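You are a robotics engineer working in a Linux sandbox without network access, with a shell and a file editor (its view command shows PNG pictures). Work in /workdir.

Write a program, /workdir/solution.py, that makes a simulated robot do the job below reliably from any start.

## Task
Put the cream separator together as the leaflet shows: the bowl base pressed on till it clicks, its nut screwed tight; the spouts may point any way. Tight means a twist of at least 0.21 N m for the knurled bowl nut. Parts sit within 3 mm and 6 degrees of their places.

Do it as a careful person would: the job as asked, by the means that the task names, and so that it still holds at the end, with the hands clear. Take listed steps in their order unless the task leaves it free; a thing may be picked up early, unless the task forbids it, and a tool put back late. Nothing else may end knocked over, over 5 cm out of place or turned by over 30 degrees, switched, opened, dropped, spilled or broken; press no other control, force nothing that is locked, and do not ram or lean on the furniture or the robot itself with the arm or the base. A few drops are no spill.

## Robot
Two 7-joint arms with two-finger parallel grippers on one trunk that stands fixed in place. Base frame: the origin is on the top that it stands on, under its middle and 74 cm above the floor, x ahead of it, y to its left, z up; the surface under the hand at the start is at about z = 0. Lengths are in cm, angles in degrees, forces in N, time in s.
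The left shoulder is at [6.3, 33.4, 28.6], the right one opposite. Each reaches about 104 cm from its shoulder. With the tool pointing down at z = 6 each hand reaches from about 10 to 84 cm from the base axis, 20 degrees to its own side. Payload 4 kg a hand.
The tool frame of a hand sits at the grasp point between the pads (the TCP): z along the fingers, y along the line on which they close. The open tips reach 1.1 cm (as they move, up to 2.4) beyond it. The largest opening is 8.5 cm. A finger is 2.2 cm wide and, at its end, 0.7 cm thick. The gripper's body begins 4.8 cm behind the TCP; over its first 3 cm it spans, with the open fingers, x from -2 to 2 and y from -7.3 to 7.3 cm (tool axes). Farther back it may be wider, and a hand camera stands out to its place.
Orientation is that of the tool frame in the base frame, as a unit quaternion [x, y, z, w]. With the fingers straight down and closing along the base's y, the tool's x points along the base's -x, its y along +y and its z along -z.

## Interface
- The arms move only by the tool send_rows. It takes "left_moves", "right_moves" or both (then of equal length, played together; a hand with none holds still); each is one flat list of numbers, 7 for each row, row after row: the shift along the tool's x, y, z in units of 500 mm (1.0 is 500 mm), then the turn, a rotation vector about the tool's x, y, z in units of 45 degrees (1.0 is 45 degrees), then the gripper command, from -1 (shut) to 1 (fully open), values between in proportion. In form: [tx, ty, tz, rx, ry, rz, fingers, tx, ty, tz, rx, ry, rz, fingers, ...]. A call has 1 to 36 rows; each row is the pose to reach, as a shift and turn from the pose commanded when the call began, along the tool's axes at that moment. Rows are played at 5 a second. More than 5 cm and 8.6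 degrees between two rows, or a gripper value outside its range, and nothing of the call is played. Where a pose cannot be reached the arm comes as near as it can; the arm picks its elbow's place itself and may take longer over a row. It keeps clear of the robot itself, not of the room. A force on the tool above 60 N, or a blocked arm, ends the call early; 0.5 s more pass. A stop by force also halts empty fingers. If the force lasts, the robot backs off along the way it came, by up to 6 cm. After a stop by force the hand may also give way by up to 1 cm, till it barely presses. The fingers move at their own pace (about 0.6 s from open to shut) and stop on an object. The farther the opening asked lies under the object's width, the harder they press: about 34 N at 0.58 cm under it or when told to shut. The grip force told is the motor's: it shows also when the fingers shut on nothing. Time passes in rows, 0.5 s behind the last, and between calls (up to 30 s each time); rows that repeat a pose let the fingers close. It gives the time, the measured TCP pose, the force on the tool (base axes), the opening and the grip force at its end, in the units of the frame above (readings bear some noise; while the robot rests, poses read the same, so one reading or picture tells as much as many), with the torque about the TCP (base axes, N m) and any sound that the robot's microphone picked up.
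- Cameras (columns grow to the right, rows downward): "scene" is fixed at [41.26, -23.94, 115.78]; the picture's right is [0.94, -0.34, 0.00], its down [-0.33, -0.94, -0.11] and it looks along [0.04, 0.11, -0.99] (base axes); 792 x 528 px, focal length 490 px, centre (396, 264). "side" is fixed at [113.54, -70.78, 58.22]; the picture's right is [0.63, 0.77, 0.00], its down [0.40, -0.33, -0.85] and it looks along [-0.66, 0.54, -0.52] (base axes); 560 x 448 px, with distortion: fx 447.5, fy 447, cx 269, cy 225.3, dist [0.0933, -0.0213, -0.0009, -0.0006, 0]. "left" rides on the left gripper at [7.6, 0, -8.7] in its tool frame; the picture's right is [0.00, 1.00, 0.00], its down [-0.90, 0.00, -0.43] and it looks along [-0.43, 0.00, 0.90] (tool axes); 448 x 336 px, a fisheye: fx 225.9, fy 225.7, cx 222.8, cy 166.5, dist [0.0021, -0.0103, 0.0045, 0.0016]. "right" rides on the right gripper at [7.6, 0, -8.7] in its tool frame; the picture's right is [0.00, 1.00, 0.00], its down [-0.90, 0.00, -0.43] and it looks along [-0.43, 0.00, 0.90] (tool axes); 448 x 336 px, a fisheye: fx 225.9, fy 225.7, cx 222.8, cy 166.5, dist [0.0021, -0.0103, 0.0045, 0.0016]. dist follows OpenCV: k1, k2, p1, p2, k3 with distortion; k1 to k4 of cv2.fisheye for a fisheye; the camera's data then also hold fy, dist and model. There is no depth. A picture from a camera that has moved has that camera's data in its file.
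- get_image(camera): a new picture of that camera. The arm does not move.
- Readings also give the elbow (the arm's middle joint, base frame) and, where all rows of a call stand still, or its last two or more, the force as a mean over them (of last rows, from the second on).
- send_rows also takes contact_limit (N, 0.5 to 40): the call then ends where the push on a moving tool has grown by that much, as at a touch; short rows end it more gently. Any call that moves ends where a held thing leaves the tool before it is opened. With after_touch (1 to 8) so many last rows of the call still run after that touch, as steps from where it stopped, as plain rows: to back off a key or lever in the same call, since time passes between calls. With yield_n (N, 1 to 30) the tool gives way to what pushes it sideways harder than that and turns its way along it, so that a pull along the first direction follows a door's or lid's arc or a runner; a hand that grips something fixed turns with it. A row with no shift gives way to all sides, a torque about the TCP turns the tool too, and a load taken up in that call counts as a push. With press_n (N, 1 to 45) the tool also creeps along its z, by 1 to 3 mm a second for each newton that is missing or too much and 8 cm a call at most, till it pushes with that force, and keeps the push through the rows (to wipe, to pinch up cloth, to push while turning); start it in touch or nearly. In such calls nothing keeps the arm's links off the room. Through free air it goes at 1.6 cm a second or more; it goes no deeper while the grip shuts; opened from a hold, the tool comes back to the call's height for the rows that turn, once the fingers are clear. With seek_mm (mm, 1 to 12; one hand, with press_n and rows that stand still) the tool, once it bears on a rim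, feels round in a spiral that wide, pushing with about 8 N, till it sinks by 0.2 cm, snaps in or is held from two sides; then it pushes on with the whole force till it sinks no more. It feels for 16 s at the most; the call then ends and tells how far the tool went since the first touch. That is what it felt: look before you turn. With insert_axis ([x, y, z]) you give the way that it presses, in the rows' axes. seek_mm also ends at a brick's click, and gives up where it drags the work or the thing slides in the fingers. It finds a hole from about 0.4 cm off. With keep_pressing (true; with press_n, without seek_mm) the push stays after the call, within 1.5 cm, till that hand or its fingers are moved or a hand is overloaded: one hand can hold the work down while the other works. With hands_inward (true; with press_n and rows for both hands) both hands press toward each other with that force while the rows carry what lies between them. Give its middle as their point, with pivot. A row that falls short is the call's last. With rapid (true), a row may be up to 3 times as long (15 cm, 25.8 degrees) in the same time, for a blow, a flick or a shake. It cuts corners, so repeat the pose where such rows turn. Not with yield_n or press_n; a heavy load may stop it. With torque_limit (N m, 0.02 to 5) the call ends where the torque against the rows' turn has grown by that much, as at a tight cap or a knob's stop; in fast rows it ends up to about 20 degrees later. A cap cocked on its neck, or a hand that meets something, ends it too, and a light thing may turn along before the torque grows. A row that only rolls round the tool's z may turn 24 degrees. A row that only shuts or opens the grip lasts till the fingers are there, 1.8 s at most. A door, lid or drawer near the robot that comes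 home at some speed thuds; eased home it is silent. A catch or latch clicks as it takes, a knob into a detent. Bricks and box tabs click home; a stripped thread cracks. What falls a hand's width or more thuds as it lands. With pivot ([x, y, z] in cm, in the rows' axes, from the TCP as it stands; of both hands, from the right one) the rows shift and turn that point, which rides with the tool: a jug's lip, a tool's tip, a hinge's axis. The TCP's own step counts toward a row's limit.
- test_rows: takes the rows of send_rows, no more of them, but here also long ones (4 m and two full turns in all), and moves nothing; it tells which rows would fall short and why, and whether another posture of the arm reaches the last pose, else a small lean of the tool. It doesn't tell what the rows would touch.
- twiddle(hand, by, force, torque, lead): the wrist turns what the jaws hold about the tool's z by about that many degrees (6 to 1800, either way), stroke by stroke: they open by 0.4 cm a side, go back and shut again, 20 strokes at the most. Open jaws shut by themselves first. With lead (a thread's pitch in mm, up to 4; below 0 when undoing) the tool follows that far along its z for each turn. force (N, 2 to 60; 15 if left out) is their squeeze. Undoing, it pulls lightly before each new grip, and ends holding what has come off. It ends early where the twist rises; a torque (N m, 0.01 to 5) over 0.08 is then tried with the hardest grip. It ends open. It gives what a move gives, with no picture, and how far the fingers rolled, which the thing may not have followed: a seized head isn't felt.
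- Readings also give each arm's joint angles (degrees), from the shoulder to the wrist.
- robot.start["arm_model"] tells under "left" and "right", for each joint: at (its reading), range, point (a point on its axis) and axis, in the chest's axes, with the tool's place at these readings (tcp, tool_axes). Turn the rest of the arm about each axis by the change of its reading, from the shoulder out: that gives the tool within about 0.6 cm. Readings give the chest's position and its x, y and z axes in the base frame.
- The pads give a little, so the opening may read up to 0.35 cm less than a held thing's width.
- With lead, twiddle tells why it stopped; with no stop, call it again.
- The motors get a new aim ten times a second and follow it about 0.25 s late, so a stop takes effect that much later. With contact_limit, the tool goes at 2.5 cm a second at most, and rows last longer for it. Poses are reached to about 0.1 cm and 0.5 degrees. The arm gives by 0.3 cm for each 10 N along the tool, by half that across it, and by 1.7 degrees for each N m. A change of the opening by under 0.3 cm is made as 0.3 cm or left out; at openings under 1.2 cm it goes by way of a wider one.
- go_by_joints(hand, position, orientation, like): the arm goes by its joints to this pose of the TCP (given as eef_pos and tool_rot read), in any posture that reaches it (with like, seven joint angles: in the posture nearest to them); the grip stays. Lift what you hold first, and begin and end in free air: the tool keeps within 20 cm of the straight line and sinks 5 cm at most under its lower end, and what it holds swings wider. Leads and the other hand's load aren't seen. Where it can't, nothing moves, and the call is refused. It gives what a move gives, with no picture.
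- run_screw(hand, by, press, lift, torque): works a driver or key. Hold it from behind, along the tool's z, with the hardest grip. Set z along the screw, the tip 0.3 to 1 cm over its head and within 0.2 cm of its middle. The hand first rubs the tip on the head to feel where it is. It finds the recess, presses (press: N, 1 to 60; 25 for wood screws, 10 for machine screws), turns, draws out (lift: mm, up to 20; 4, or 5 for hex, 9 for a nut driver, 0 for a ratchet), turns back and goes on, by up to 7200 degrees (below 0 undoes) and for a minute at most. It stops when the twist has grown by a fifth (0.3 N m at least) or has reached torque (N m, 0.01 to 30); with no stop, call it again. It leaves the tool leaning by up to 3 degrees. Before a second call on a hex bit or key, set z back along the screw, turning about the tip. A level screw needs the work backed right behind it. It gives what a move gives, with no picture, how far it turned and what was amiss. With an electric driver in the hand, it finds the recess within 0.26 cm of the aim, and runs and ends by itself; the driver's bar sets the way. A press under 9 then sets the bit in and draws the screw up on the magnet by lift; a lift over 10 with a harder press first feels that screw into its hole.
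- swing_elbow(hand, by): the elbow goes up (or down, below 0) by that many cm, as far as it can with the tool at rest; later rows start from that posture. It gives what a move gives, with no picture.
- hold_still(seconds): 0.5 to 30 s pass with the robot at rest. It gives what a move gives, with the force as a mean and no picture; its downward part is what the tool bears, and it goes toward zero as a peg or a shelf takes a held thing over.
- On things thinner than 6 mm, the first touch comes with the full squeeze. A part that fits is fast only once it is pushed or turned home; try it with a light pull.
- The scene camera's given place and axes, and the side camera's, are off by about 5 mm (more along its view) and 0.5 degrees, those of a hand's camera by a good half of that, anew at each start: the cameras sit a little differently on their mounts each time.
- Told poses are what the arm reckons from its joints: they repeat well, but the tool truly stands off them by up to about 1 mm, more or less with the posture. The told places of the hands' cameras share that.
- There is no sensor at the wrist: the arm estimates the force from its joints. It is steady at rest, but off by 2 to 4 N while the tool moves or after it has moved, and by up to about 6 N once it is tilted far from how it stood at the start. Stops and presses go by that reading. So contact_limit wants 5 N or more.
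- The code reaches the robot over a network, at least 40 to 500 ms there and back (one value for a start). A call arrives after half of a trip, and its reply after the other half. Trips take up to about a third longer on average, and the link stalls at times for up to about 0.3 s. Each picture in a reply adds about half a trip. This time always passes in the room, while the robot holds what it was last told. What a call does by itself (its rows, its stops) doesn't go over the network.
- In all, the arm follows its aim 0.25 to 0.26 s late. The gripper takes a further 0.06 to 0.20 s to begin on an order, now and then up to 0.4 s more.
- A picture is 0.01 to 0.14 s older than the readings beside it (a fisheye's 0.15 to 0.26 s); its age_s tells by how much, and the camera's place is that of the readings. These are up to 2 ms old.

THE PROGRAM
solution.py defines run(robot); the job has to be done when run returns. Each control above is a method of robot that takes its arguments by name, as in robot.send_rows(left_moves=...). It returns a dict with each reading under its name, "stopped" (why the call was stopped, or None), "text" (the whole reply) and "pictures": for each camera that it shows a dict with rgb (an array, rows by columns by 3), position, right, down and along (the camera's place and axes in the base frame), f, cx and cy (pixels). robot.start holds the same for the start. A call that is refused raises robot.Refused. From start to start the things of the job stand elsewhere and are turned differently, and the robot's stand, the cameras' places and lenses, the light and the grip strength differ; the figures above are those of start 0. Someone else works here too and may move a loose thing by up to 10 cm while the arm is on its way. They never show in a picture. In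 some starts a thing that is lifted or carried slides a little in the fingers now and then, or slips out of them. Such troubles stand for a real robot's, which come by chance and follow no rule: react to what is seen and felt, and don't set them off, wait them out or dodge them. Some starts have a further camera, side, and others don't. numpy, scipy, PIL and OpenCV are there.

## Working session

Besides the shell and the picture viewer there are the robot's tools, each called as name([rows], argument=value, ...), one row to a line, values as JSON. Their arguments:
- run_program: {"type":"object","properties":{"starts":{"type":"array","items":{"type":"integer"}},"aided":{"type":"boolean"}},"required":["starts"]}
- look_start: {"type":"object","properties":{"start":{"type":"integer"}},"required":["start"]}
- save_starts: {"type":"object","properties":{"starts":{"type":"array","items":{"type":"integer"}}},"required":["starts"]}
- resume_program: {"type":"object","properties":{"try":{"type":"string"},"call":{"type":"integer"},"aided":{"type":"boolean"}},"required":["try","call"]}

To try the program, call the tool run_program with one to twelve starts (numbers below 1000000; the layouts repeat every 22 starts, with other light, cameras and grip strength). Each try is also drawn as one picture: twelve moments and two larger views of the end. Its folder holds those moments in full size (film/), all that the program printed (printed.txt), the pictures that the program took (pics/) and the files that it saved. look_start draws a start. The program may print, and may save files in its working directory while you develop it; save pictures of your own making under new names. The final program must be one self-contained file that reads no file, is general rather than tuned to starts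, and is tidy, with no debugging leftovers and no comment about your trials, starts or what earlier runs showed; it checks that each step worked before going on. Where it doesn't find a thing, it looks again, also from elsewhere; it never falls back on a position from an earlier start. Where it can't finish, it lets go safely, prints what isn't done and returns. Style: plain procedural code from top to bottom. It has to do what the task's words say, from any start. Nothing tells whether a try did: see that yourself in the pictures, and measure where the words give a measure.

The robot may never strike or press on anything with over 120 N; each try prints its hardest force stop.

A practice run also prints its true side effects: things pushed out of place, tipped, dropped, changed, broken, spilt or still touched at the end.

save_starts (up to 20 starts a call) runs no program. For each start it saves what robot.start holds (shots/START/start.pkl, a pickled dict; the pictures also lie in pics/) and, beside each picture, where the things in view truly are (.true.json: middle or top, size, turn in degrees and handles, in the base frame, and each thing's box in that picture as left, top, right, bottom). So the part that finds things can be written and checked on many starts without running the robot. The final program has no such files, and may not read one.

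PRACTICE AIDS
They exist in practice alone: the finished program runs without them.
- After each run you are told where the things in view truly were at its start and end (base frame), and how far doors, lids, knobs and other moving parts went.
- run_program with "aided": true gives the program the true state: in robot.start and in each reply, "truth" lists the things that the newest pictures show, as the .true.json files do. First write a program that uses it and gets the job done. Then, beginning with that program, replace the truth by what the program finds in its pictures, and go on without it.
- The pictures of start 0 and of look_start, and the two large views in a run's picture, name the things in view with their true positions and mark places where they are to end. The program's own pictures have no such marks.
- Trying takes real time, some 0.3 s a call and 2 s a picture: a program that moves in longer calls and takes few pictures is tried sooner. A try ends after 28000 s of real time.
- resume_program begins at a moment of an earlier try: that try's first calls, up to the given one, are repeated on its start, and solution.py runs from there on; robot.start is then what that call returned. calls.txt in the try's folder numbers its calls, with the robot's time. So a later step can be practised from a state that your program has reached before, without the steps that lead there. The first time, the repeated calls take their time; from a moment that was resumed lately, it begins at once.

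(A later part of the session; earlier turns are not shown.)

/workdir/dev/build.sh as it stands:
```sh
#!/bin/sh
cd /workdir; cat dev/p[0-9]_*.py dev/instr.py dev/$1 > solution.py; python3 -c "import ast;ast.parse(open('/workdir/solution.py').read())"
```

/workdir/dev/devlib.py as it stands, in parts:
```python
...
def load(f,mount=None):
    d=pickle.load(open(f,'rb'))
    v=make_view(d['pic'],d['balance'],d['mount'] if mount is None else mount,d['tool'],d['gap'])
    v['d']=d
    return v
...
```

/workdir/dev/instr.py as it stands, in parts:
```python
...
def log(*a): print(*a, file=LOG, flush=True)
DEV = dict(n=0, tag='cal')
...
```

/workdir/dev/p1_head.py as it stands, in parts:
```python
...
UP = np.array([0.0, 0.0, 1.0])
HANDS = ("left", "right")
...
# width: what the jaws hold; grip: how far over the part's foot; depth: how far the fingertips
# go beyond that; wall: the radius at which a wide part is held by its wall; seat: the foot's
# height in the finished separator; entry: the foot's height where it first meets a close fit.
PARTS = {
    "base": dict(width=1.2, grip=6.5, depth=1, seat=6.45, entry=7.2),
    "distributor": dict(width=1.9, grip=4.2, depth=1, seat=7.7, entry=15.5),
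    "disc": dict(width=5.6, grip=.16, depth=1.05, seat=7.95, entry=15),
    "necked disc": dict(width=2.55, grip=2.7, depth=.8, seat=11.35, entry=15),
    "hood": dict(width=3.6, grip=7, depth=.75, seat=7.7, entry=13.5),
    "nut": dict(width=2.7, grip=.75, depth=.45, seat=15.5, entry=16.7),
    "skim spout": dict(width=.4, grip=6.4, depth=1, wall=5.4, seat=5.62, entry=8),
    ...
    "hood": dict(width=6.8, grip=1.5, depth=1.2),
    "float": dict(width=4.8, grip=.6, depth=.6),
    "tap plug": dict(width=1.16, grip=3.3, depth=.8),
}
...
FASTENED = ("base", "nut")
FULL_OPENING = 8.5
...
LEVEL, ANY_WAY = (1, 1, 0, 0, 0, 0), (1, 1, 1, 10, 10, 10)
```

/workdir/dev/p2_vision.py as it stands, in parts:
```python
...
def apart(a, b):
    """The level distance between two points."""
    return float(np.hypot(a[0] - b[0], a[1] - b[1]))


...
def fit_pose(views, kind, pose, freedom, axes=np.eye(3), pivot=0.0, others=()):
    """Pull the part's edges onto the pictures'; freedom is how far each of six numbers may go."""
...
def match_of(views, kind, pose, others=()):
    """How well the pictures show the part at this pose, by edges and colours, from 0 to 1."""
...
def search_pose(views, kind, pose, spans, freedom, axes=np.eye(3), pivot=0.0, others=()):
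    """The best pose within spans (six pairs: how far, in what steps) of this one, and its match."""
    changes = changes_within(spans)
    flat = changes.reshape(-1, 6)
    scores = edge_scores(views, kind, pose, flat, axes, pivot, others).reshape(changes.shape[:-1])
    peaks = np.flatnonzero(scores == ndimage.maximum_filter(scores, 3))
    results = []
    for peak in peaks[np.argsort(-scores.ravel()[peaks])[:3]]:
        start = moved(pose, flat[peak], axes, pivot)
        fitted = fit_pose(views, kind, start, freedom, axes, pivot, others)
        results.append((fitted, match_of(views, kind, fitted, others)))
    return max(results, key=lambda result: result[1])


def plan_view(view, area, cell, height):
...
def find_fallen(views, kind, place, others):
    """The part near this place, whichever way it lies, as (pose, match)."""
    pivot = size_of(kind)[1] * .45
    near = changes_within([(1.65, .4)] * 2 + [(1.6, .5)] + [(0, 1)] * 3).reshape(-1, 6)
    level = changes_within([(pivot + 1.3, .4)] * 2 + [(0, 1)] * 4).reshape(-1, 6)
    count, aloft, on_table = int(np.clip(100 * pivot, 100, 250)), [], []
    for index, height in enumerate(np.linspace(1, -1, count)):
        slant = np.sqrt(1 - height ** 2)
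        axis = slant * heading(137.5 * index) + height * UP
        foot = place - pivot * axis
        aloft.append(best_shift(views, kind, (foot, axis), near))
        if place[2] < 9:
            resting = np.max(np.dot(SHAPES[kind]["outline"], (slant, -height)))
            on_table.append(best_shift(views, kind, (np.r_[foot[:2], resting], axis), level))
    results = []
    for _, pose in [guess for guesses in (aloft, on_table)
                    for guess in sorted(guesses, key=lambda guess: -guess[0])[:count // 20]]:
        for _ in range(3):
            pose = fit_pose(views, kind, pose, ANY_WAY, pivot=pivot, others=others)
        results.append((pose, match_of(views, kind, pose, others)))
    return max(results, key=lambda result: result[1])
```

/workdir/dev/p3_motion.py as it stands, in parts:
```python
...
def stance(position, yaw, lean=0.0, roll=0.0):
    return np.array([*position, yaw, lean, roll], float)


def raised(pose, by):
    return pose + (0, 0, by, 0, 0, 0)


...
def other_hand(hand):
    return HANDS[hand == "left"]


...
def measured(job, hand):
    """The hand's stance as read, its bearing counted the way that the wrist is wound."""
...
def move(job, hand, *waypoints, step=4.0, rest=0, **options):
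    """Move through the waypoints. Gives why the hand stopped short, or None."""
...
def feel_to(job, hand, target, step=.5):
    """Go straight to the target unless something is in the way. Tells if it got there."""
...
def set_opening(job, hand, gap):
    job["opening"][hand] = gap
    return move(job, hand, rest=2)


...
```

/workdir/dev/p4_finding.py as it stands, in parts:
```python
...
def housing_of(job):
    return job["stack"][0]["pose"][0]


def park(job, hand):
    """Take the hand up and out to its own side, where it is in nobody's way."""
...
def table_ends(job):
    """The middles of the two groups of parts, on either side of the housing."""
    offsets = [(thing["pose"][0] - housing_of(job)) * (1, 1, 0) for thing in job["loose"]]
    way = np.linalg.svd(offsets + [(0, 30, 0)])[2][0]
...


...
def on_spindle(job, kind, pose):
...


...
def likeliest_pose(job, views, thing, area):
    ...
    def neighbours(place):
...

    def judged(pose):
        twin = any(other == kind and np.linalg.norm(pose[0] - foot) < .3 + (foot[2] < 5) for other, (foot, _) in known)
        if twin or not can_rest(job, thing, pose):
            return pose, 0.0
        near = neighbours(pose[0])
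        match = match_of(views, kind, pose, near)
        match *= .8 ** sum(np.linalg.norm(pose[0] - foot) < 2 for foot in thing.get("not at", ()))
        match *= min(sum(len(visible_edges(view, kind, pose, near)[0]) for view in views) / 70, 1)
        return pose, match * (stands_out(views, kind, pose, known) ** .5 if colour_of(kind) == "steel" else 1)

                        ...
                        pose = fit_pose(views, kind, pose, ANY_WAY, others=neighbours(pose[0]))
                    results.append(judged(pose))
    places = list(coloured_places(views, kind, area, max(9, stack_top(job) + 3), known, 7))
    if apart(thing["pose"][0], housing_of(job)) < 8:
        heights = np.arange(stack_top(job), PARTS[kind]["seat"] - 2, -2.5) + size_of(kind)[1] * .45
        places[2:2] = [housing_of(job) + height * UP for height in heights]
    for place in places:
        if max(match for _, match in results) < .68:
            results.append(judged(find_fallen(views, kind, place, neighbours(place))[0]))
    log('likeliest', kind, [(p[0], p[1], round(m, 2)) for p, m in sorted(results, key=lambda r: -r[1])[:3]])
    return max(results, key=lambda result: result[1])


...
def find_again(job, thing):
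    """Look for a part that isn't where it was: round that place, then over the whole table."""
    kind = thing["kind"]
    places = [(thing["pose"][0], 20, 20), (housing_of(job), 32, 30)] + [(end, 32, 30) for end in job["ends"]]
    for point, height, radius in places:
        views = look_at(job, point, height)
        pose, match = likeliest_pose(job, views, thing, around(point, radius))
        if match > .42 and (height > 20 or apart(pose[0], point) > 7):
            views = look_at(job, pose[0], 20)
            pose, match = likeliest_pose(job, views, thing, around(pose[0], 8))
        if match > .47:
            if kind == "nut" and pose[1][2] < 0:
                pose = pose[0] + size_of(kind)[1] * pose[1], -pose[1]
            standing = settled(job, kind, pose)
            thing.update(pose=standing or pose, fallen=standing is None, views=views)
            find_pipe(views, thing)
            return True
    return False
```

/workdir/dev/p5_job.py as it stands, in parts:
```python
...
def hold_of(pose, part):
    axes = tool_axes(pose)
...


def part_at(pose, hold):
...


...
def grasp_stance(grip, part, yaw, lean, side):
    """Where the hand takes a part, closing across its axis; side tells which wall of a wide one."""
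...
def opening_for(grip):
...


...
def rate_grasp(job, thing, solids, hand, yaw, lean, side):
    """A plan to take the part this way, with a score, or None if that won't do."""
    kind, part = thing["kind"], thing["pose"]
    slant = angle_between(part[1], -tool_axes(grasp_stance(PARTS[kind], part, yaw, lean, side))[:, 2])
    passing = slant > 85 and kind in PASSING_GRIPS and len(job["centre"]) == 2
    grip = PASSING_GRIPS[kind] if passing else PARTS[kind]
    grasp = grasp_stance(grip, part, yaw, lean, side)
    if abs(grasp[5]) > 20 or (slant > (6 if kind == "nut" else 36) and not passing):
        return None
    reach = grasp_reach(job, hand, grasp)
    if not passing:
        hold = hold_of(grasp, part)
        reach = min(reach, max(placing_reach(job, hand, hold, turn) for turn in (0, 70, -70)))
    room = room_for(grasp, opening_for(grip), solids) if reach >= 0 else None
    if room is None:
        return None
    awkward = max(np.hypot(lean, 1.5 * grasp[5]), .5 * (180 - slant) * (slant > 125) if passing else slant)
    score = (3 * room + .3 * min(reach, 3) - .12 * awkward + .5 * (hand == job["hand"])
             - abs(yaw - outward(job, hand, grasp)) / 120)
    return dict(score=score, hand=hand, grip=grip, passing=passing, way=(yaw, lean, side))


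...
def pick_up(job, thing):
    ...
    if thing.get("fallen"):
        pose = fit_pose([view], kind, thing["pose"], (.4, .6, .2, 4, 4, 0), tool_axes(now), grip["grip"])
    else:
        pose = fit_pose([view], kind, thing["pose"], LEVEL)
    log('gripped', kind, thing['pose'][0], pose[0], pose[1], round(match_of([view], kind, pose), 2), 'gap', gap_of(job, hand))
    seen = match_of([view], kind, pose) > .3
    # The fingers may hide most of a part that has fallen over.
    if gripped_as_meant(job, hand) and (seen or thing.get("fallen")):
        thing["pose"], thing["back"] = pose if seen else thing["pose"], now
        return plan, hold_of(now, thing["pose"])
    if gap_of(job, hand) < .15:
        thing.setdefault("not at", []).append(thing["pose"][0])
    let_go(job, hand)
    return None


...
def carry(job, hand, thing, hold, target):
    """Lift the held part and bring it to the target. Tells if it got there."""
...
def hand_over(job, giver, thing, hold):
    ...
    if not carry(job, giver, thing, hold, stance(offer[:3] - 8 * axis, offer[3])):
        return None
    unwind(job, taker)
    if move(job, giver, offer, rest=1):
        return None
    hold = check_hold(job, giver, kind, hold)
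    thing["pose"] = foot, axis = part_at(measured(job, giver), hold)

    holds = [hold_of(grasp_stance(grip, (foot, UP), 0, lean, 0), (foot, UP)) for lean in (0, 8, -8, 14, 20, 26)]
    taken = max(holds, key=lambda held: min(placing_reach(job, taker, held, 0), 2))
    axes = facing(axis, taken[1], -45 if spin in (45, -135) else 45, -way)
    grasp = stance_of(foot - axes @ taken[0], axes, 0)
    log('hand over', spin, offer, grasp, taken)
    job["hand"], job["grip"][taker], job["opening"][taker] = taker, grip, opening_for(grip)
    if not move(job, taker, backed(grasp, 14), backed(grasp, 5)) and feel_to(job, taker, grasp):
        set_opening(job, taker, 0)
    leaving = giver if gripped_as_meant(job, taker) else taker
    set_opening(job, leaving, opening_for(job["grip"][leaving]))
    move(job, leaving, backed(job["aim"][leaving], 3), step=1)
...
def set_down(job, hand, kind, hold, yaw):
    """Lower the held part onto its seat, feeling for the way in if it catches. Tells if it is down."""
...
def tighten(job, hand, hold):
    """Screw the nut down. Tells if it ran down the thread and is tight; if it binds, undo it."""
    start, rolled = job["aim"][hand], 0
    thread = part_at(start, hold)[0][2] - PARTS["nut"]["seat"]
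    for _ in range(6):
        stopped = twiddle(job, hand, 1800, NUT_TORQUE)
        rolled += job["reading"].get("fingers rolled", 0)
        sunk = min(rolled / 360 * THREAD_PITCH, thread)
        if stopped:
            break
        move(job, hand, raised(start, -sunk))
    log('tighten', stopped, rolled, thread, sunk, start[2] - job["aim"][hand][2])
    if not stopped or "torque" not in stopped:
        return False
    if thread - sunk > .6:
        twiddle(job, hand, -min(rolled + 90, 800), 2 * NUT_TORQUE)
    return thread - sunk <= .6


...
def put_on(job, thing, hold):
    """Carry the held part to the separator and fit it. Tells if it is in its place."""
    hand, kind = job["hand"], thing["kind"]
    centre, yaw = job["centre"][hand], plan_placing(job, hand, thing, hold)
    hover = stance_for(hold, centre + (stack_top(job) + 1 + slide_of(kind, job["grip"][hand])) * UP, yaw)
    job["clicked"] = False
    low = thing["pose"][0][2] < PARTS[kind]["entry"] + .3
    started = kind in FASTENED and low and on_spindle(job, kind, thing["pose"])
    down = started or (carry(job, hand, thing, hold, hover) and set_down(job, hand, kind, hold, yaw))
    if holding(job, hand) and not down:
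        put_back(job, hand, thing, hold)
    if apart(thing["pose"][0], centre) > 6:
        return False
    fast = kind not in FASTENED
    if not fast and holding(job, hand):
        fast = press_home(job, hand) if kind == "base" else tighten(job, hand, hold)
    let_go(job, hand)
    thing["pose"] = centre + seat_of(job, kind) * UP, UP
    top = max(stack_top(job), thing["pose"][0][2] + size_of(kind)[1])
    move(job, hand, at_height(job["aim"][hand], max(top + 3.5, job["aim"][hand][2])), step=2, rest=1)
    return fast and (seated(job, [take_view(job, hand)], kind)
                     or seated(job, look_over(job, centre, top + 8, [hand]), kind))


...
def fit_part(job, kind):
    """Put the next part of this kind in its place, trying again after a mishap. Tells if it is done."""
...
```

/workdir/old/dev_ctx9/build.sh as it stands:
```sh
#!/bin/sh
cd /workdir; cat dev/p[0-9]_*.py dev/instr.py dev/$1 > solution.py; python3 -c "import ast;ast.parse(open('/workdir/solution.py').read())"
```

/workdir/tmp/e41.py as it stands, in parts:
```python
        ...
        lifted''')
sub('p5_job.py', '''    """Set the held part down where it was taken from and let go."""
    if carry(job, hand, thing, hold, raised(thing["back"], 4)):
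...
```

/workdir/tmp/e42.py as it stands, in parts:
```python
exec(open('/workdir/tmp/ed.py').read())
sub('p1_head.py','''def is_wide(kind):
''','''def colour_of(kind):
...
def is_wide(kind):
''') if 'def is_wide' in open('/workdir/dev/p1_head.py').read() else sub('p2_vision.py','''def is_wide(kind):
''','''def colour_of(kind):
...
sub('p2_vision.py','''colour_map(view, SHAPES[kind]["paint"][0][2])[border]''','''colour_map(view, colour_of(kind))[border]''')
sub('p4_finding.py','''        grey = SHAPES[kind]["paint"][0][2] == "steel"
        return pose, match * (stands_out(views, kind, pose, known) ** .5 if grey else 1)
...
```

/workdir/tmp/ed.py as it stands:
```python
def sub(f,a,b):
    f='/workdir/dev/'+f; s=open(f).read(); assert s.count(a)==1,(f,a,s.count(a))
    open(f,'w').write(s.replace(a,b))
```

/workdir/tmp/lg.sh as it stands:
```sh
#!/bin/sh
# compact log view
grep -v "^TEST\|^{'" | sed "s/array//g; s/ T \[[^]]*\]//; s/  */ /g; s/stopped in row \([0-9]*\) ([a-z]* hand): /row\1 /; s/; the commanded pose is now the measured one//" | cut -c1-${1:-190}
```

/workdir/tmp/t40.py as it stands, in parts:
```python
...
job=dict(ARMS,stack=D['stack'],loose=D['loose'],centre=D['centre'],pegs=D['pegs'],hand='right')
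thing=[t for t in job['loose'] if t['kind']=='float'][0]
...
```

View /workdir/tmp/m0.png

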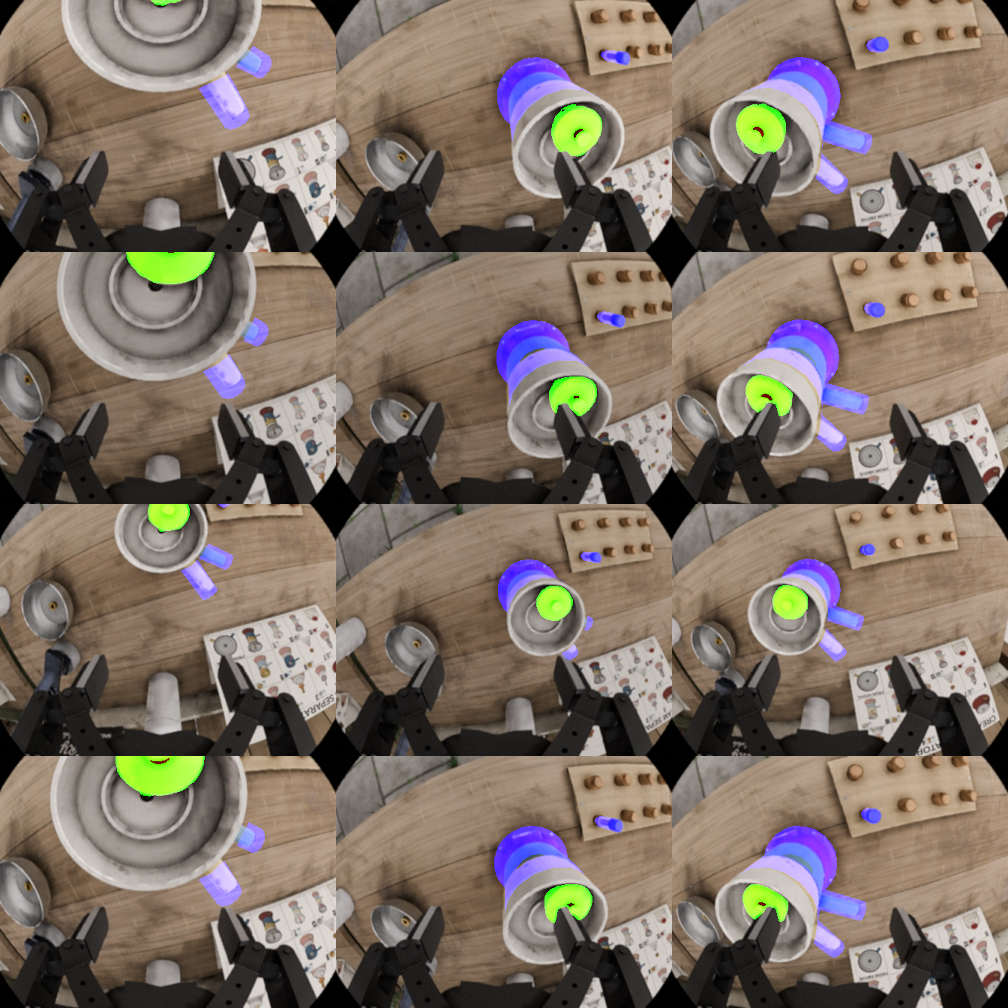

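```bash
cd /workdir; cat > tmp/e43.py <<'E'
exec(open('/workdir/tmp/ed.py').read())
sub('p2_vision.py','''    """The part near this place, whichever way it lies, as (pose, match)."""''','''    """Poses that the part may have near this place, whichever way it lies."""''')
sub('p2_vision.py','''    results = []
    for _, pose in [guess for guesses in (aloft, on_table)
                    for guess in sorted(guesses, key=lambda guess: -guess[0])[:count // 20]]:
        for _ in range(3):
            pose = fit_pose(views, kind, pose, ANY_WAY, pivot=pivot, others=others)
        results.append((pose, match_of(views, kind, pose, others)))
    return max(results, key=lambda result: result[1])
''','''    poses = []
    for _, pose in aloft[:1] + [guess for guesses in (aloft[1:], on_table)
                                for guess in sorted(guesses, key=lambda guess: -guess[0])[:count // 20]]:
        for _ in range(3):
            pose = fit_pose(views, kind, pose, ANY_WAY, pivot=pivot, others=others)
        poses.append(pose)
    return poses
''')
sub('p4_finding.py','''            results.append(judged(find_fallen(views, kind, place, neighbours(place))[0]))
''','''            results += map(judged, find_fallen(views, kind, place, neighbours(place)))
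''')
sub('p4_finding.py','''        match *= min(sum(len(''','''        # A part that is upside down shows few edges, and they all fit the upright part too.
        match *= .93 if pose[1][2] < -.8 else 1
        match *= min(sum(len(''')
# nut
sub('p4_finding.py','''            if kind == "nut" and pose[1][2] < 0:
''','''            if kind == "nut" and (pose[1][2] < 0) != thing.get("upside down", False):
''')
sub('p1_head.py','''    "float": dict(width=4.8, grip=.6, depth=.6),
''','''    "nut": dict(width=2.7, grip=.45, depth=.45),
    "float": dict(width=4.8, grip=.6, depth=.6),
''')
sub('p5_job.py','''        thing["pose"], thing["back"] = pose if seen else thing["pose"], now
''','''        thing["pose"] = pose if seen else thing["pose"]
        if apart(now, housing_of(job)) > 7 or "back" not in thing:
            thing["back"] = now
''')
sub('p5_job.py','''    job["clicked"] = False
    low = thing["pose"][0][2] < PARTS[kind]["entry"] + .3
    started = kind in FASTENED and low and on_spindle(job, kind, thing["pose"])
    down = started or (carry(job, hand, thing, hold, hover) and set_down(job, hand, kind, hold, yaw))
''','''    entry = PARTS[kind]["entry"]
    started = (kind in FASTENED and thing["pose"][0][2] < entry + .3 and on_spindle(job, kind, thing["pose"])
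               and not feel_to(job, hand, raised(job["aim"][hand], 1.5), .15))
    job["clicked"] &= started
    down = started or (carry(job, hand, thing, hold, hover) and set_down(job, hand, kind, hold, yaw))
    if kind == "nut":
        # The nut looks alike from both sides, but upside down it slides over the thread.
        thing["upside down"] = down and not started and part_at(measured(job, hand), hold)[0][2] < entry - .6
        down = down and not thing["upside down"]
''')
E
python3 tmp/e43.py; python3 tmp/t40.py; cat dev/e6.py
```

```text
    likeliest float [(([ 45.07, -12.66,  18.1 ]), ([0.  , 0.01, 1.  ]), 0.78), (([ 41.15, -29.66,   0.11]), ([-0.08, -0.02,  1.  ]), 0.22), (([ 43.14, -13.54,  17.5 ]), ([0., 0., 1.]), 0.0)]
(438, 440, 442) 5 s
 true fit (array([ 45.37, -12.86,  17.84]), array([0.01, 0.05, 1.  ])) 0.46229065036684225 True
    likeliest float [(([ 43.57, -13.52,  19.1 ]), ([ 0.91, -0.08,  0.4 ]), 0.43), (([ 44.16, -13.51,  20.2 ]), ([-0.64, -0.01, -0.77]), 0.43), (([ 43.78, -13.53,  17.91]), ([0.85, 0.34, 0.4 ]), 0.38)]
(456, 458, 460) 50 s
 true fit (array([ 45.42, -12.98,  18.07]), array([0.03, 0.01, 1.  ])) 0.7833162530892274 True
    likeliest float [(([ 45.48, -12.96,  18.03]), ([-0.01,  0.01,  1.  ]), 0.79), (([ 45.48, -12.96,  18.03]), ([-0.01,  0.01,  1.  ]), 0.79), (([ 45.39, -13.1 ,  19.65]), ([ 0.1 ,  0.18, -0.98]), 0.71)]
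(462, 464, 466) 5 s
 true fit (array([ 45.48, -12.96,  18.03]), array([-0.01,  0.01,  1.  ])) 0.7878522871693552 True
    likeliest float [(([ 44.55, -14.05,  18.79]), ([0.43, 0.49, 0.76]), 0.52), (([ 45.29, -13.35,  18.53]), ([-0.3 ,  0.04,  0.95]), 0.45), (([ 43.85, -13.9 ,  18.96]), ([0.82, 0.4 , 0.4 ]), 0.42)]
(468, 471, 473) 48 s
 true fit (array([ 45.45, -12.98,  18.04]), array([-0.01,  0.01,  1.  ])) 0.7668182118349429 True

# forced drops (development only)
import os
START = int(os.getcwd().split('start')[-1]) if 'start' in os.getcwd() else 0
exec(open('/workdir/dev/plan.py').read())
PLAN = PLANS.get(START, {})
RNG = np.random.default_rng(START + PLAN.get('seed', 0))
class Dropper:
    def __init__(self, robot): self.__dict__['r'] = robot
    def __getattr__(self, name): return getattr(self.r, name)
    def send_rows(self, **k):
        key = next(n for n in k if n.endswith('_moves'))
        if DEV.get('armed') and len(k[key]) > 7 * 5:
            rows = np.array(k[key]).reshape(-1, 7); width = DEV.pop('armed')
            at = min(int(RNG.integers(*PLAN.get('rows', (1, 9)))), len(rows) - 3)
            rows = rows[:at + 3]; rows[at:, 6] = min(2 * (width + .9) / 8.5 - 1, 1)
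            self.r.send_rows(**{key: rows.ravel().tolist()})
            r = self.r.send_rows(**{key: [0, 0, 0, 0, 0, 0, -1] * 4}); DEV['n'] += 1
            r['stopped'] = 'the held thing left the tool'
            log('FORCED DROP', DEV['tag'], 'row', at)
            return r
        return self.r.send_rows(**k)
_carry = carry
def carry(job, hand, thing, hold, target):
    if thing['kind'] in PLAN.get('drop', ()) and not thing.get('dropped'):
        thing['dropped'] = True; DEV['armed'] = job['grip'][hand]['width']
    return _carry(job, hand, thing, hold, target)
_fit2 = fit_part
def fit_part(job, kind):
    if PLAN.get('stop') == kind: return False
    if kind in PLAN.get('skip', ()): return True
    before = list(job['loose'])
    ok = _fit2(job, kind)
    if not ok and kind in PLAN.get('drop', ()):
        log('LOST', kind); job['loose'] = [t for t in job['loose'] if not t.get('dropped')]
        return kind in ('disc', 'float', 'tap plug')
    return ok
_run2 = run
def run(robot): _run2(Dropper(robot))
```

```bash
cd /workdir; cat > tmp/e44.py <<'E'
exec(open('/workdir/tmp/ed.py').read())
sub('p1_head.py','''"nut": dict(width=2.7, grip=.75, depth=.45, seat=15.5, entry=16.7),''','''"nut": dict(width=2.7, grip=.75, depth=.45, slant=6, seat=15.5, entry=16.7),''')
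sub('p1_head.py','''# go beyond that; wall: the radius at which a wide part is held by its wall; seat: the foot's
# height in the finished separator; entry: the foot's height where it first meets a close fit.''',
'''# go beyond that; slant: how far the fingers may lean from its axis, if that matters; wall: the
# radius at which a wide part is held by its wall; seat: the foot's height in the finished
# separator; entry: the foot's height where it first meets a close fit.''')
sub('p5_job.py','''(slant > (6 if kind == "nut" else 36) and not passing)''','''(slant > grip.get("slant", 36) and not passing)''')
sub('p5_job.py','''    holds = [hold_of(grasp_stance(grip, (foot, UP), 0, lean, 0), (foot, UP)) for lean in (0, 8, -8, 14, 20, 26)]
''','''    holds = [hold_of(grasp_stance(grip, (foot, UP), 0, lean, 0), (foot, UP))
             for lean in (0, 8, -8, 14, 20, 26) if abs(lean) < grip.get("slant", 36)]
''')
sub('p5_job.py','''    thread = part_at(start, hold)[0][2] - PARTS["nut"]["seat"]
''','''    thread = part_at(start, hold)[0][2] - PARTS["nut"]["seat"]
    if np.hypot(*start[4:]) > 2:
        start = stance(job["centre"][hand] + start[2] * UP, start[3])
        set_opening(job, hand, opening_for(PARTS["nut"]))
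        move(job, hand, start)
''')
E
python3 tmp/e44.py; ls runs/029_start167 | grep nut; cat > dev/e8.py <<'E'

import glob
def job_from(robot, r, tag):
    S = pickle.load(open('/workdir/shots/0/start.pkl', 'rb'))
    fs = sorted(glob.glob('/workdir/runs/%s/v*.pkl' % r))
    job = dict(robot=robot, reading=robot.start, arms=S['arm_model'], aim={}, hand='right',
               opening={hand: FULL_OPENING for hand in HANDS}, grip={}, clicked=False, balance={}, mount={})
    job['reading'] = robot.hold_still(seconds=.5)
    for cam in HANDS + ('scene',):
        d = pickle.load(open([f for f in fs if '_%s_' % cam in f][-1], 'rb'))
        job['balance'][cam], job['mount'][cam] = d['balance'], d['mount']
    d = pickle.load(open([f for f in fs if f.endswith('_base.pkl')][0], 'rb'))
    job.update(stack=d['stack'], loose=d['loose']); job['ends'] = table_ends(job)
    d = pickle.load(open([f for f in fs if f.endswith('_%s.pkl' % tag)][3], 'rb'))
    job.update(stack=d['stack'], loose=d['loose'], centre=d['centre'], pegs=d['pegs'])
    job["aim"] = {hand: measured(job, hand) for hand in HANDS}
    DEV['job'] = job
    return job
def run(robot):
    job = job_from(robot, '029_start167', 'nut'); h = 'right'
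    job['opening'][h] = 0; job['grip'][h] = PARTS['nut']
    thing = [t for t in job['loose'] if t['kind'] == 'nut'][0]
    hold = np.array([0, 0, 2.67]), -UP
    thing['pose'] = part_at(job['aim'][h], hold)
    _try = try_fitting; first = [1]
    def once(job, thing):
        if first: first.pop(); return put_on(job, thing, hold)
        return _try(job, thing)
    globals()['try_fitting'] = once
    try:
        print(fit_part(job, 'nut'))
    except Exception:
        import traceback; log(traceback.format_exc()); print('CRASH')
    log([t for t in DEV['truth'] if 'nut' in t['name']])
    for hand in (job["hand"], other_hand(job["hand"])): park(job, hand)
E
sh dev/build.sh e8.py
```

```text
v278_right_nut.pkl
v280_right_nut.pkl
v285_right_nut.pkl
v288_right_nut.pkl
v302_right_nut.pkl
```

resume_program(try="028_start167", call=311, aided=true)

```text
start 167: the program ran to its end; ended at 1247 s after 304 calls; force stops 0; side effects: none; picture: runs/033_start167/film.png
truly, at the start (base frame, cm): bowl distributor middle [38.0, -53.7, 3.0], turned 77.0 degrees; bowl disc middle [54.3, -67.8, 3.5], turned 90.0 degrees; bowl disc middle [54.3, -60.3, 3.5], turned 90.0 degrees; bowl disc middle [54.3, -52.8, 3.5], turned 90.0 degrees; bowl disc middle [54.3, -45.3, 3.5], turned 90.0 degrees; bowl disc middle [46.7, -67.8, 3.5], turned 90.0 degrees; bowl disc middle [46.7, -60.3, 3.5], turned 90.0 degrees; bowl disc middle [46.7, -52.8, 3.5], turned 90.0 degrees; necked disc middle [30.9, -63.0, 1.7], turned 53.0 degrees; bowl hood middle [36.7, -76.5, 3.9], turned 113.0 degrees; skim milk spout middle [54.5, -20.5, 3.7], turned -103.0 degrees; cream spout middle [50.6, 6.3, 2.4], turned -87.0 degrees; float chamber middle [24.4, -17.2,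 1.7], turned 99.0 degrees; milk float middle [50.8, -36.7, 1.2], turned 87.0 degrees; milk tank middle [27.1, 3.7, 3.6], turned 86.0 degrees; tap plug middle [46.7, -45.3, 5.1], turned 90.0 degrees
truly, at the end (base frame, cm): bowl hood middle [41.1, -30.0, 11.6], turned 131.0 degrees; skim milk spout middle [54.5, -20.5, 3.7], turned -103.0 degrees; cream spout middle [50.6, 6.3, 2.4], turned -87.0 degrees; float chamber middle [24.4, -17.2, 1.7], turned 99.0 degrees; milk float middle [50.8, -36.7, 1.2], turned 87.0 degrees; milk tank middle [27.1, 3.7, 3.6], turned 86.0 degrees; tap plug middle [46.7, -45.3, 5.1], turned 90.0 degrees; bowl base middle [41.0, -30.0, 11.7], turned 83.0 degrees; knurled bowl nut middle [36.4, -19.0, 0.6], turned -41.0 degrees; oak stave middle [48.0, 80.5, 6.1], turned 90.0 degrees; oak stave middle [40.0, 80.5, 6.1], turned 90.0 degrees; oak stave middle [48.0, 87.5, 6.1], turned 90.0 degrees; oak stave middle [40.0, 87.5, 6.1], turned 90.0 degrees
False
```

```bash
cd /workdir; cp old/final_v2.py solution.py; cat runs/033_start167/log.txt | tmp/lg.sh 200 | sed 's/ J \[[^]]*\]//' | head -120
```

```text
== fit nut 0
 #1 t=531.5 r [ 40.9 -30. 19.77 5.81 4.38 -1.83] F [-1.2, 0.3, 0.3] gap 2.81 32.7 
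 #2 t=533.0 r [ 40.9 -30.05 22.31 5.81 4.38 -1.83] F [0.5, 0.7, 0.3] gap 2.81 33.3 
 #3 t=534.4 r [ 41.08 -29.93 21.32 5.73 0.02 0.34] F [0.7, 1.8, -0.8] gap 2.81 32.6 
 true in tool knurled bowl nut [ 0.02 -0.02 2.02] tilt 178 [41.1, -29.9, 19.3]
steady nut [ 0. -0.04 -0.01] match 0.79
hold nut (([0. , 0. , 2.67]), ([-0., -0., -1.])) shift [-0. -0.04 -0.01] turn 0.1 match 0.79
 #5 t=536.3 r [ 41.04 -29.92 20.12 5.84 0.02 0.34] F [0.2, 1.1, 0.2] gap 2.81 32.9 
 #6 t=537.1 r [ 41.08 -29.98 19.66 5.73 0.01 0.23] F [-1.3, 1.2, -0.9] gap 2.81 33.0 
 #7 t=539.6 r [ 41. -30.01 18.54 5.85 -0.22 0.24] F [-2.2, -0.3, 0.8] gap 2.81 32.4 
 #8 t=540.6 r [ 41.01 -30.01 18.37 5.73 -0.22 0.13] F [-3.3, -0.7, 1.1] gap 2.81 32.5 
down nut 0 False (([ 41. , -30.01, 15.7 ]), ([ 0., -0., 1.])) rest 16.7
 #9 t=542.1 r [ 41.1 -29.97 20.85 5.73 0.13 0.34] F [-1.0, 1.6, -0.4] gap 2.81 33.3 
 #10 t=545.2 r [ 57.89 -34.4 6.65 -1.26 -0.23 -0. ] F [0.5, 2.0, -0.8] gap 2.81 32.4 
 #11 t=549.0 r [ 57.89 -34.34 2.68 -1.26 -0.34 0.11] F [-1.3, 0.2, 2.0] gap 2.81 32.9 ['row16 touch']
 #12 t=550.6 r [ 57.89 -34.36 2.64 -1.26 -0.34 -0. ] F [-2.3, 0.4, 2.9] gap 2.81 33.2 ['row5 touch']
 #13 t=551.8 r [ 57.89 -34.36 2.64 -1.26 -0.34 -0. ] F [-2.1, 0.5, 2.6] gap 4.28 0.1 
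 #14 t=553.3 r [ 57.9 -34.45 5.7 -1.38 -0.23 -0. ] F [-0.8, 0.4, 0.6] gap 4.28 0.0 
== fit nut 1
 #15 t=555.6 r [ 46.84 -34.15 20. -1.03 0.23 0. ] F [0.1, 2.3, 0.1] gap 8.52 0.0 
 #17 t=557.5 r [ 58.95 -27.41 19.94 -0.92 -0.23 -0. ] F [0.1, 2.1, 0.0] gap 8.52 0.1 
 #19 t=559.5 r [ 58.75 -41.34 19.99 -1.03 -0.12 0.11] F [0.5, 1.7, -1.1] gap 8.52 0.0 
likeliest nut [(([ 58.04, -34.25, -0.02]), ([-0.09, -0.03, 1. ]), 0.85), (([ 58.04, -34.26, -0.02]), ([-0.09, -0.03, 1. ]), 0.85), (([ 58.04, -34.25, -0.02]), ([-0.09, -0.03, 1. ]), 0.85)]
plan nut right [-0.83 0. 0. ] passing 5.6
 #21 t=562.6 r [ 57.97 -34.46 8.27 -0.57 -0.24 1.37] F [1.2, 0.5, 0.1] gap 4.37 0.2 
fallen (([ 57.93, -34.31, 1.18]), ([ 0.01, 0.02, -1. ])) 0.856586447281295
plan nut right [-0.86 0. 0. ] passing 5.7
 #23 t=564.4 r [ 57.96 -34.34 4.43 -1.03 -0.01 1.03] F [-1.9, 0.1, 0.2] gap 4.37 0.1 
fallen (([ 57.93, -34.31, 1.17]), ([-0.05, 0.03, -1. ])) 0.8417366467213403
 #25 t=565.6 r [ 57.97 -34.36 4.47 -1.03 -0.01 1.49] F [-0.5, 0.2, 2.2] gap 4.37 0.1 
 #26 t=566.6 r [ 57.92 -34.4 3.93 -1.03 -0.13 1.49] F [-0.4, 0.3, -0.9] gap 4.37 0.0 
 #27 t=568.9 r [ 57.95 -34.35 2.58 -1.03 -0.13 1.49] F [-0.1, 1.3, 0.6] gap 4.37 0.2 
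 #28 t=570.3 r [ 57.97 -34.35 2.62 -1.03 -0.01 1.49] F [0.1, 1.2, 2.4] gap 2.81 32.6 
 true in tool knurled bowl nut [-0.07 0. 2.02] tilt 179 [57.9, -34.3, 0.6]
gripped nut [ 57.93 -34.31 1.17] [ 57.96 -34.24 1.23] [-0.07 0.03 -1. ] 0.88 gap 2.81
 #30 t=572.0 r [ 57.97 -34.35 5.17 -1.03 -0.01 1.49] F [-1.1, 1.7, -0.4] gap 2.81 32.4 
 #31 t=575.9 r [ 45.91 -10.17 41.85 -5.85 0.22 0.13] F [0.5, 1.4, 1.6] gap 2.81 33.2 
 #32 t=580.6 r [45.95 -2.15 41.88 -6.05 44.84 94.25] F [0.9, 5.5, -1.9] gap 2.81 32.7 
 true in tool knurled bowl nut [-0.03 -0.05 1.95] tilt 87 [46.0, -0.2, 42.0]
steady nut [0.01 0.06 0.22] match 0.68
hold nut (([-0.01, -0.07, 1.4 ]), ([-0.07, 0. , 1. ])) shift [0.01 0.06 0.22] turn 0.1 match 0.68
hand over 45 [45.99 -2.14 41.88 -5.87 44.85 94.23] [ 45.98 1.89 42. -0.15 -45. -89.97] (([0. , 0. , 2.65]), ([ 0., 0., -1.]))
 #34 t=586.9 l [ 46.04 6.91 41.93 -0.17 -44.9 -89.98] F [0.9, 2.1, 0.8] gap 4.32 0.0 
 #35 t=589.9 l [ 46. 1.88 41.95 -0.17 -44.9 -89.98] F [-1.4, 2.3, 0.9] gap 4.32 0.0 
 #36 t=591.6 l [ 46.08 1.93 42. 0.06 -44.82 -90.06] F [1.2, -0.1, 0.7] gap 2.83 32.4 
 #37 t=592.9 r [46.02 -2.18 41.85 -5.84 44.85 94.17] F [1.5, 4.3, -0.5] gap 4.28 0.1 
 #38 t=594.4 r [45.77 -5.17 41.69 -5.84 44.85 94.17] F [1.1, 5.9, -3.2] gap 4.28 0.0 
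 #39 t=595.8 r [ 45.39 -14.19 41.22 -5.91 44.81 94.1 ] F [0.5, 4.9, -3.1] gap 4.28 0.0 ['the right upper arm leant on something, up to 4 N']
 #40 t=600.9 r [ 45. -57.89 39.04 -32.05 -0.06 0.22] F [-0.4, 2.5, 1.1] gap 4.28 0.0 
 #41 t=605.1 l [46.05 1.88 41.91 -0.11 -0. 0.23] F [0.4, -0.5, -0.3] gap 2.81 31.9 
 true in tool knurled bowl nut [-0.05 0.09 2.11] tilt 2 [46.0, 1.8, 39.8]
steady nut [-0.01 -0.15 -0.36] match 0.81
hold nut (([-0.03, -0.01, 2.66]), ([ 0., 0., -1.])) shift [ 0. -0.15 -0.36] turn 0.7 match 0.81
 #43 t=606.9 l [46. 1.9 44.5 -0.11 0.23 0.11] F [-0.9, -0.6, -0.6] gap 2.81 31.7 
 #44 t=611.2 l [ 39.17 -26.73 20.9 -61.18 0.63 -0.16] F [-1.5, -1.0, 0.2] gap 2.81 31.5 
 true in tool knurled bowl nut [0. 0.09 2.1 ] tilt 2 [39.1, -26.8, 18.8]
steady nut [-0. -0.12 -0.09] match 0.80
hold nut (([-0.04, -0.16, 2.29]), ([ 0.01, 0. , -1. ])) shift [ 0. -0.12 -0.09] turn 0.4 match 0.80
 #46 t=613.5 l [ 40.23 -28.58 20.18 -61.18 0.94 -0.24] F [1.0, -0.9, -0.6] gap 2.81 31.5 ['left hand out of reach, approached as far as the arm can: row 6 (row 6: joint 4 at it
 SHORT left [ 41.03 -30.01 19.74 -61.21 0.69 -0.09]
 #47 t=615.8 l [ 40.33 -28.79 19.89 -61.18 1.18 0.03] F [-0.9, 0.6, -1.1] gap 2.81 31.7 ['left hand out of reach, approached as far as the arm can: row 5 (row 5: joint 4 at its 
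 SHORT left [ 41.03 -30.01 19.74 -61.21 0.69 -0.09]
 #48 t=617.3 l [ 40.45 -28.91 19.88 -61.18 1.49 -0.05] F [-0.6, -0.4, -0.1] gap 2.81 31.3 ['left hand out of reach, approached as far as the arm can: row 4 (row 4: joint 4 at i
 SHORT left [ 41.03 -30.01 19.74 -61.21 0.69 -0.09]
 #49 t=619.1 l [ 40.55 -29.04 19.74 -61.18 1.75 -0.03] F [-0.8, -0.4, -1.3] gap 2.81 31.1 ['left hand out of reach, approached as far as the arm can: row 4 (row 4: joint 4 at i
 SHORT left [ 41.03 -30.01 19.74 -61.21 0.69 -0.09]
 #50 t=620.0 l [ 40.53 -29.03 19.63 -61.18 1.75 -0.03] F [1.6, 0.3, 3.4] gap 2.81 32.0 
 #51 t=622.3 l [ 40.51 -29.01 18.92 -61.18 1.65 -0.09] F [0.3, 0.0, 2.4] gap 2.64 32.8 ['row8 touch']
 #52 t=624.2 l [ 40.52 -29.01 18.91 -61.18 2. -0.01] F [0.4, -0.2, 2.0] gap 2.64 32.8 ['row6 touch']
down nut 0 False (([ 40.68, -28.97, 16.62]), ([-0.01, 0.02, 1. ])) rest 16.7
 #53 t=651.6 l [ 41.78 -28.44 19.11 -164.59 -0.65 2.05] F [0.5, -1.5, 1.7] gap 0.0 26.8 ['heard: thud', 'fingers rolled: 88.0', 'strokes: 2', 'stopped: the grip shut on nothi
tighten the grip shut on nothing 88.0 1.1160604740919098 0.04888888888888889 -0.1999999999999993
 #54 t=653.0 l [ 41.78 -28.45 19.11 -164.59 -0.66 1.94] F [-0.9, -2.1, 2.2] gap 4.28 0.0 
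 #55 t=654.6 l [ 41.7 -28.3 21.3 -164.69 -0.83 2.42] F [0.3, -1.1, -0.9] gap 4.28 0.1 ['left hand out of reach, approached as far as the arm can: row 2 (row 2: joint 4 at its
 SHORT left [ 41.78 -28.44 22.11 -164.59 -0.65 2.05]
 #56 t=655.5 l [ 41.7 -28.3 21.28 -164.7 -0.85 2.31] F [0.4, -1.1, -0.9] gap 4.28 0.0 
== fit nut 2
 #57 t=662.0 l [ 43.51 40.83 38.04 -11.14 0.07 0.47] F [0.0, -1.1, 0.6] gap 4.28 0.1 
 #58 t=664.0 l [45.35 57.75 38.83 31.8 -0.17 -0.19] F [1.5, -1.6, -0.3] gap 4.28 0.0 
 #59 t=667.6 r [ 30.31 -31.02 28.56 5.73 0.34 -0.02] F [0.4, 0.9, 0.8] gap 8.52 0.1 
 #61 t=669.6 r [ 41.47 -22.89 28.44 5.84 -0. 0. ] F [-0.7, 1.7, -1.0] gap 8.52 0.2 
 #63 t=671.7 r [ 42.87 -36.71 28.48 5.96 0.01 0.23] F [-2.1, -0.3, 0.8] gap 8.52 0.1 
likeliest nut [(([ 46.22, -45.16, 1.11]), ([ 0.33, -0.23, 0.91]), 0.51), (([ 46.24, -45.15, 1.13]), ([ 0.32, -0.23, 0.92]), 0.5), (([ 46.23, -45.14, 1.13]), ([ 0.32, -0.24, 0.92]), 0.5)]
 #65 t=699.4 r [ 44.94 -57.38 39.07 -30.96 0.31 -0.27] F [-0.8, 1.7, 0.6] gap 8.52 0.1 ['right hand out of reach, approached as far as the arm can: row 9 (row 9: joint 1
 SHORT right [ 44.93 -57.91 39. -32. 0. 0. ]
 #66 t=706.7 r [ 44.92 -57.38 39.05 -30.96 0.22 0.06] F [-2.1, 0.2, 0.3] gap 8.52 0.0 
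 #67 t=709.8 r [ 35.94 -42.88 19.92 -17.02 0.05 -0.34] F [-1.1, 0.4, 0.0] gap 8.52 0.1 
 #69 t=711.7 r [ 49.54 -39.8 19.9 -17.02 -0.05 -0.47] F [-1.7, 1.0, 1.9] gap 8.52 0.0 
 #71 t=713.6 r [ 45.42 -53.11 20.02 -17.14 0.03 -0.23] F [0.7, 1.5, 0.4] gap 8.52 0.0 
likeliest nut [(([ 47. , -45.12, 2.96]), ([-0.31, -0.05, -0.95]), 0.49), (([ 46.76, -45.35, 2.31]), ([0.33, 0.21, 0.92]), 0.47), (([ 39.02, -28.49, 16.43]), ([ 0.63, -0.41, -0.66]), 0.43)]
plan nut right [ 9.77 -14. 0. ] -0.8
 #73 t=725.1 r [ 48.75 -44.91 10.38 9.44 -14.2 -0.33] F [1.2, 1.4, 0.0] gap 4.32 0.0 
fallen (([ 46.62, -45.2 , 1.79]), ([0.33, 0.08, 0.94])) 0.3317268112549438
== fit nut 3
 #75 t=727.9 r [ 36.03 -42.19 19.99 -15.98 0.02 -0.11] F [0.3, 1.5, -0.3] gap 8.52 0.2 
 #77 t=730.0 r [ 49.51 -38.82 19.97 -15.87 0.02 -0.11] F [0.0, 1.1, 0.0] gap 8.52 0.0 
 #79 t=732.0 r [ 45.71 -52.19 19.99 -15.98 0.02 -0.11] F [1.1, 2.1, -0.1] gap 8.52 0.1 
likeliest nut [(([ 47.3 , -45.33, 2.39]), ([-0.42, 0.12, 0.9 ]), np.float64(0.44)), (([ 46.73, -45.18, 3.3 ]), ([ 0.43, -0.13, -0.89]), np.float64(0.4)), (([ 46.7 , -45.16, 1.83]), ([-0.24, 0.4 , -0.8
 #81 t=743.5 r [ 30.01 -31.09 31.99 5.84 -0.01 -0.11] F [1.4, 1.6, -0.4] gap 8.52 0.1 
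 #83 t=745.6 r [ 41.34 -23. 32.02 5.84 -0.11 0.01] F [-1.4, -0.2, 0.7] gap 8.52 0.1 
 #85 t=747.6 r [ 42.65 -36.85 32.02 5.73 -0.11 0.01] F [-1.5, 0.5, 0.0] gap 8.52 0.2 
likeliest nut [(([45.46, -1.15, 1.66]), ([ 0.66, -0.08, -0.75]), np.float64(0.56)), (([45.46, -1.19, 1.69]), ([ 0.66, -0.08, -0.75]), np.float64(0.56)), (([46.21, -1.25, 0.73]), ([-0.64, 0.08, 0.76]),
 #87 t=767.8 r [36.97 -8.16 20.05 39.01 0.04 0.11] F [-1.2, 1.3, 0.2] gap 8.52 0.1 
 #89 t=769.8 r [41.88 4.87 20.09 39.15 0.04 0.11] F [-0.4, 0.3, 1.7] gap 8.52 0.1 
 #91 t=771.7 r [50.69 -5.91 20.07 39.15 0.04 0.11] F [-1.7, 1.1, -0.1] gap 8.52 0.1 
likeliest nut [(([45.43, -0.85, 1.55]), ([ 0.85, -0.52, 0.06]), np.float64(0.73)), (([45.43, -0.85, 1.55]), ([ 0.85, -0.52, 0.06]), np.float64(0.73)), (([45.43, -0.85, 1.55]), ([ 0.85, -0.52, 0.06]), 
plan nut left [-31.62 0. 0. ] passing 2.3
 #93 t=781.1 r [ 45. -57.8 39.04 -31.8 0.33 0.09] F [0.1, 0.8, -0.3] gap 8.52 0.0 
 #94 t=787.1 l [ 45.85 -1.19 10.22 -31.58 -0. 0. ] F [-0.1, -2.0, -0.3] gap 4.28 0.0 
fallen (([45.47, -0.73, 1.72]), ([ 0.86, -0.51, 0.05])) 0.5978705666911064
spot cream spout [51. 8.36 0. ] [(([50.92, 9.27, 0. ]), 0.43), (([50.65, 10.11, 0. ]), 0.67), (([48.38, 13.78, 0. ]), 0.31)]
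pipe cream spout 1 -87.0 0.78915155 -90.00000000000001
plan nut left [-30.76 0. 0. ] passing 5.2
 #96 t=789.0 l [ 45.9 -1.1 6.31 -30.85 -0. 0. ] F [-0.7, -0.1, 0.8] gap 4.28 0.1 
fallen (([45.48, -0.69, 1.69]), ([ 0.86, -0.5 , 0.02])) 0.6651807753289017
 #98 t=790.2 l [ 45.9 -0.97 6.3 -30.27 -0. 0. ] F [-1.9, -2.1, 2.2] gap 4.28 0.1 
 #99 t=791.6 l [ 45.88 -0.93 4.87 -30.27 -0. 0. ] F [-1.7, -2.2, 1.2] gap 4.28 0.0 
 #100 t=793.9 l [ 45.84 -1.02 3.56 -30.27 -0. 0. ] F [-0.8, -2.1, -0.6] gap 4.28 0.0 
 #101 t=795.3 l [ 45.87 -1.01 3.65 -30.27 -0. 0. ] F [-1.6, -1.8, -0.1] gap 2.59 33.2 
 true in tool knurled bowl nut [0.07 0.06 2.35] tilt 90 [45.9, -1.1, 1.3]
```

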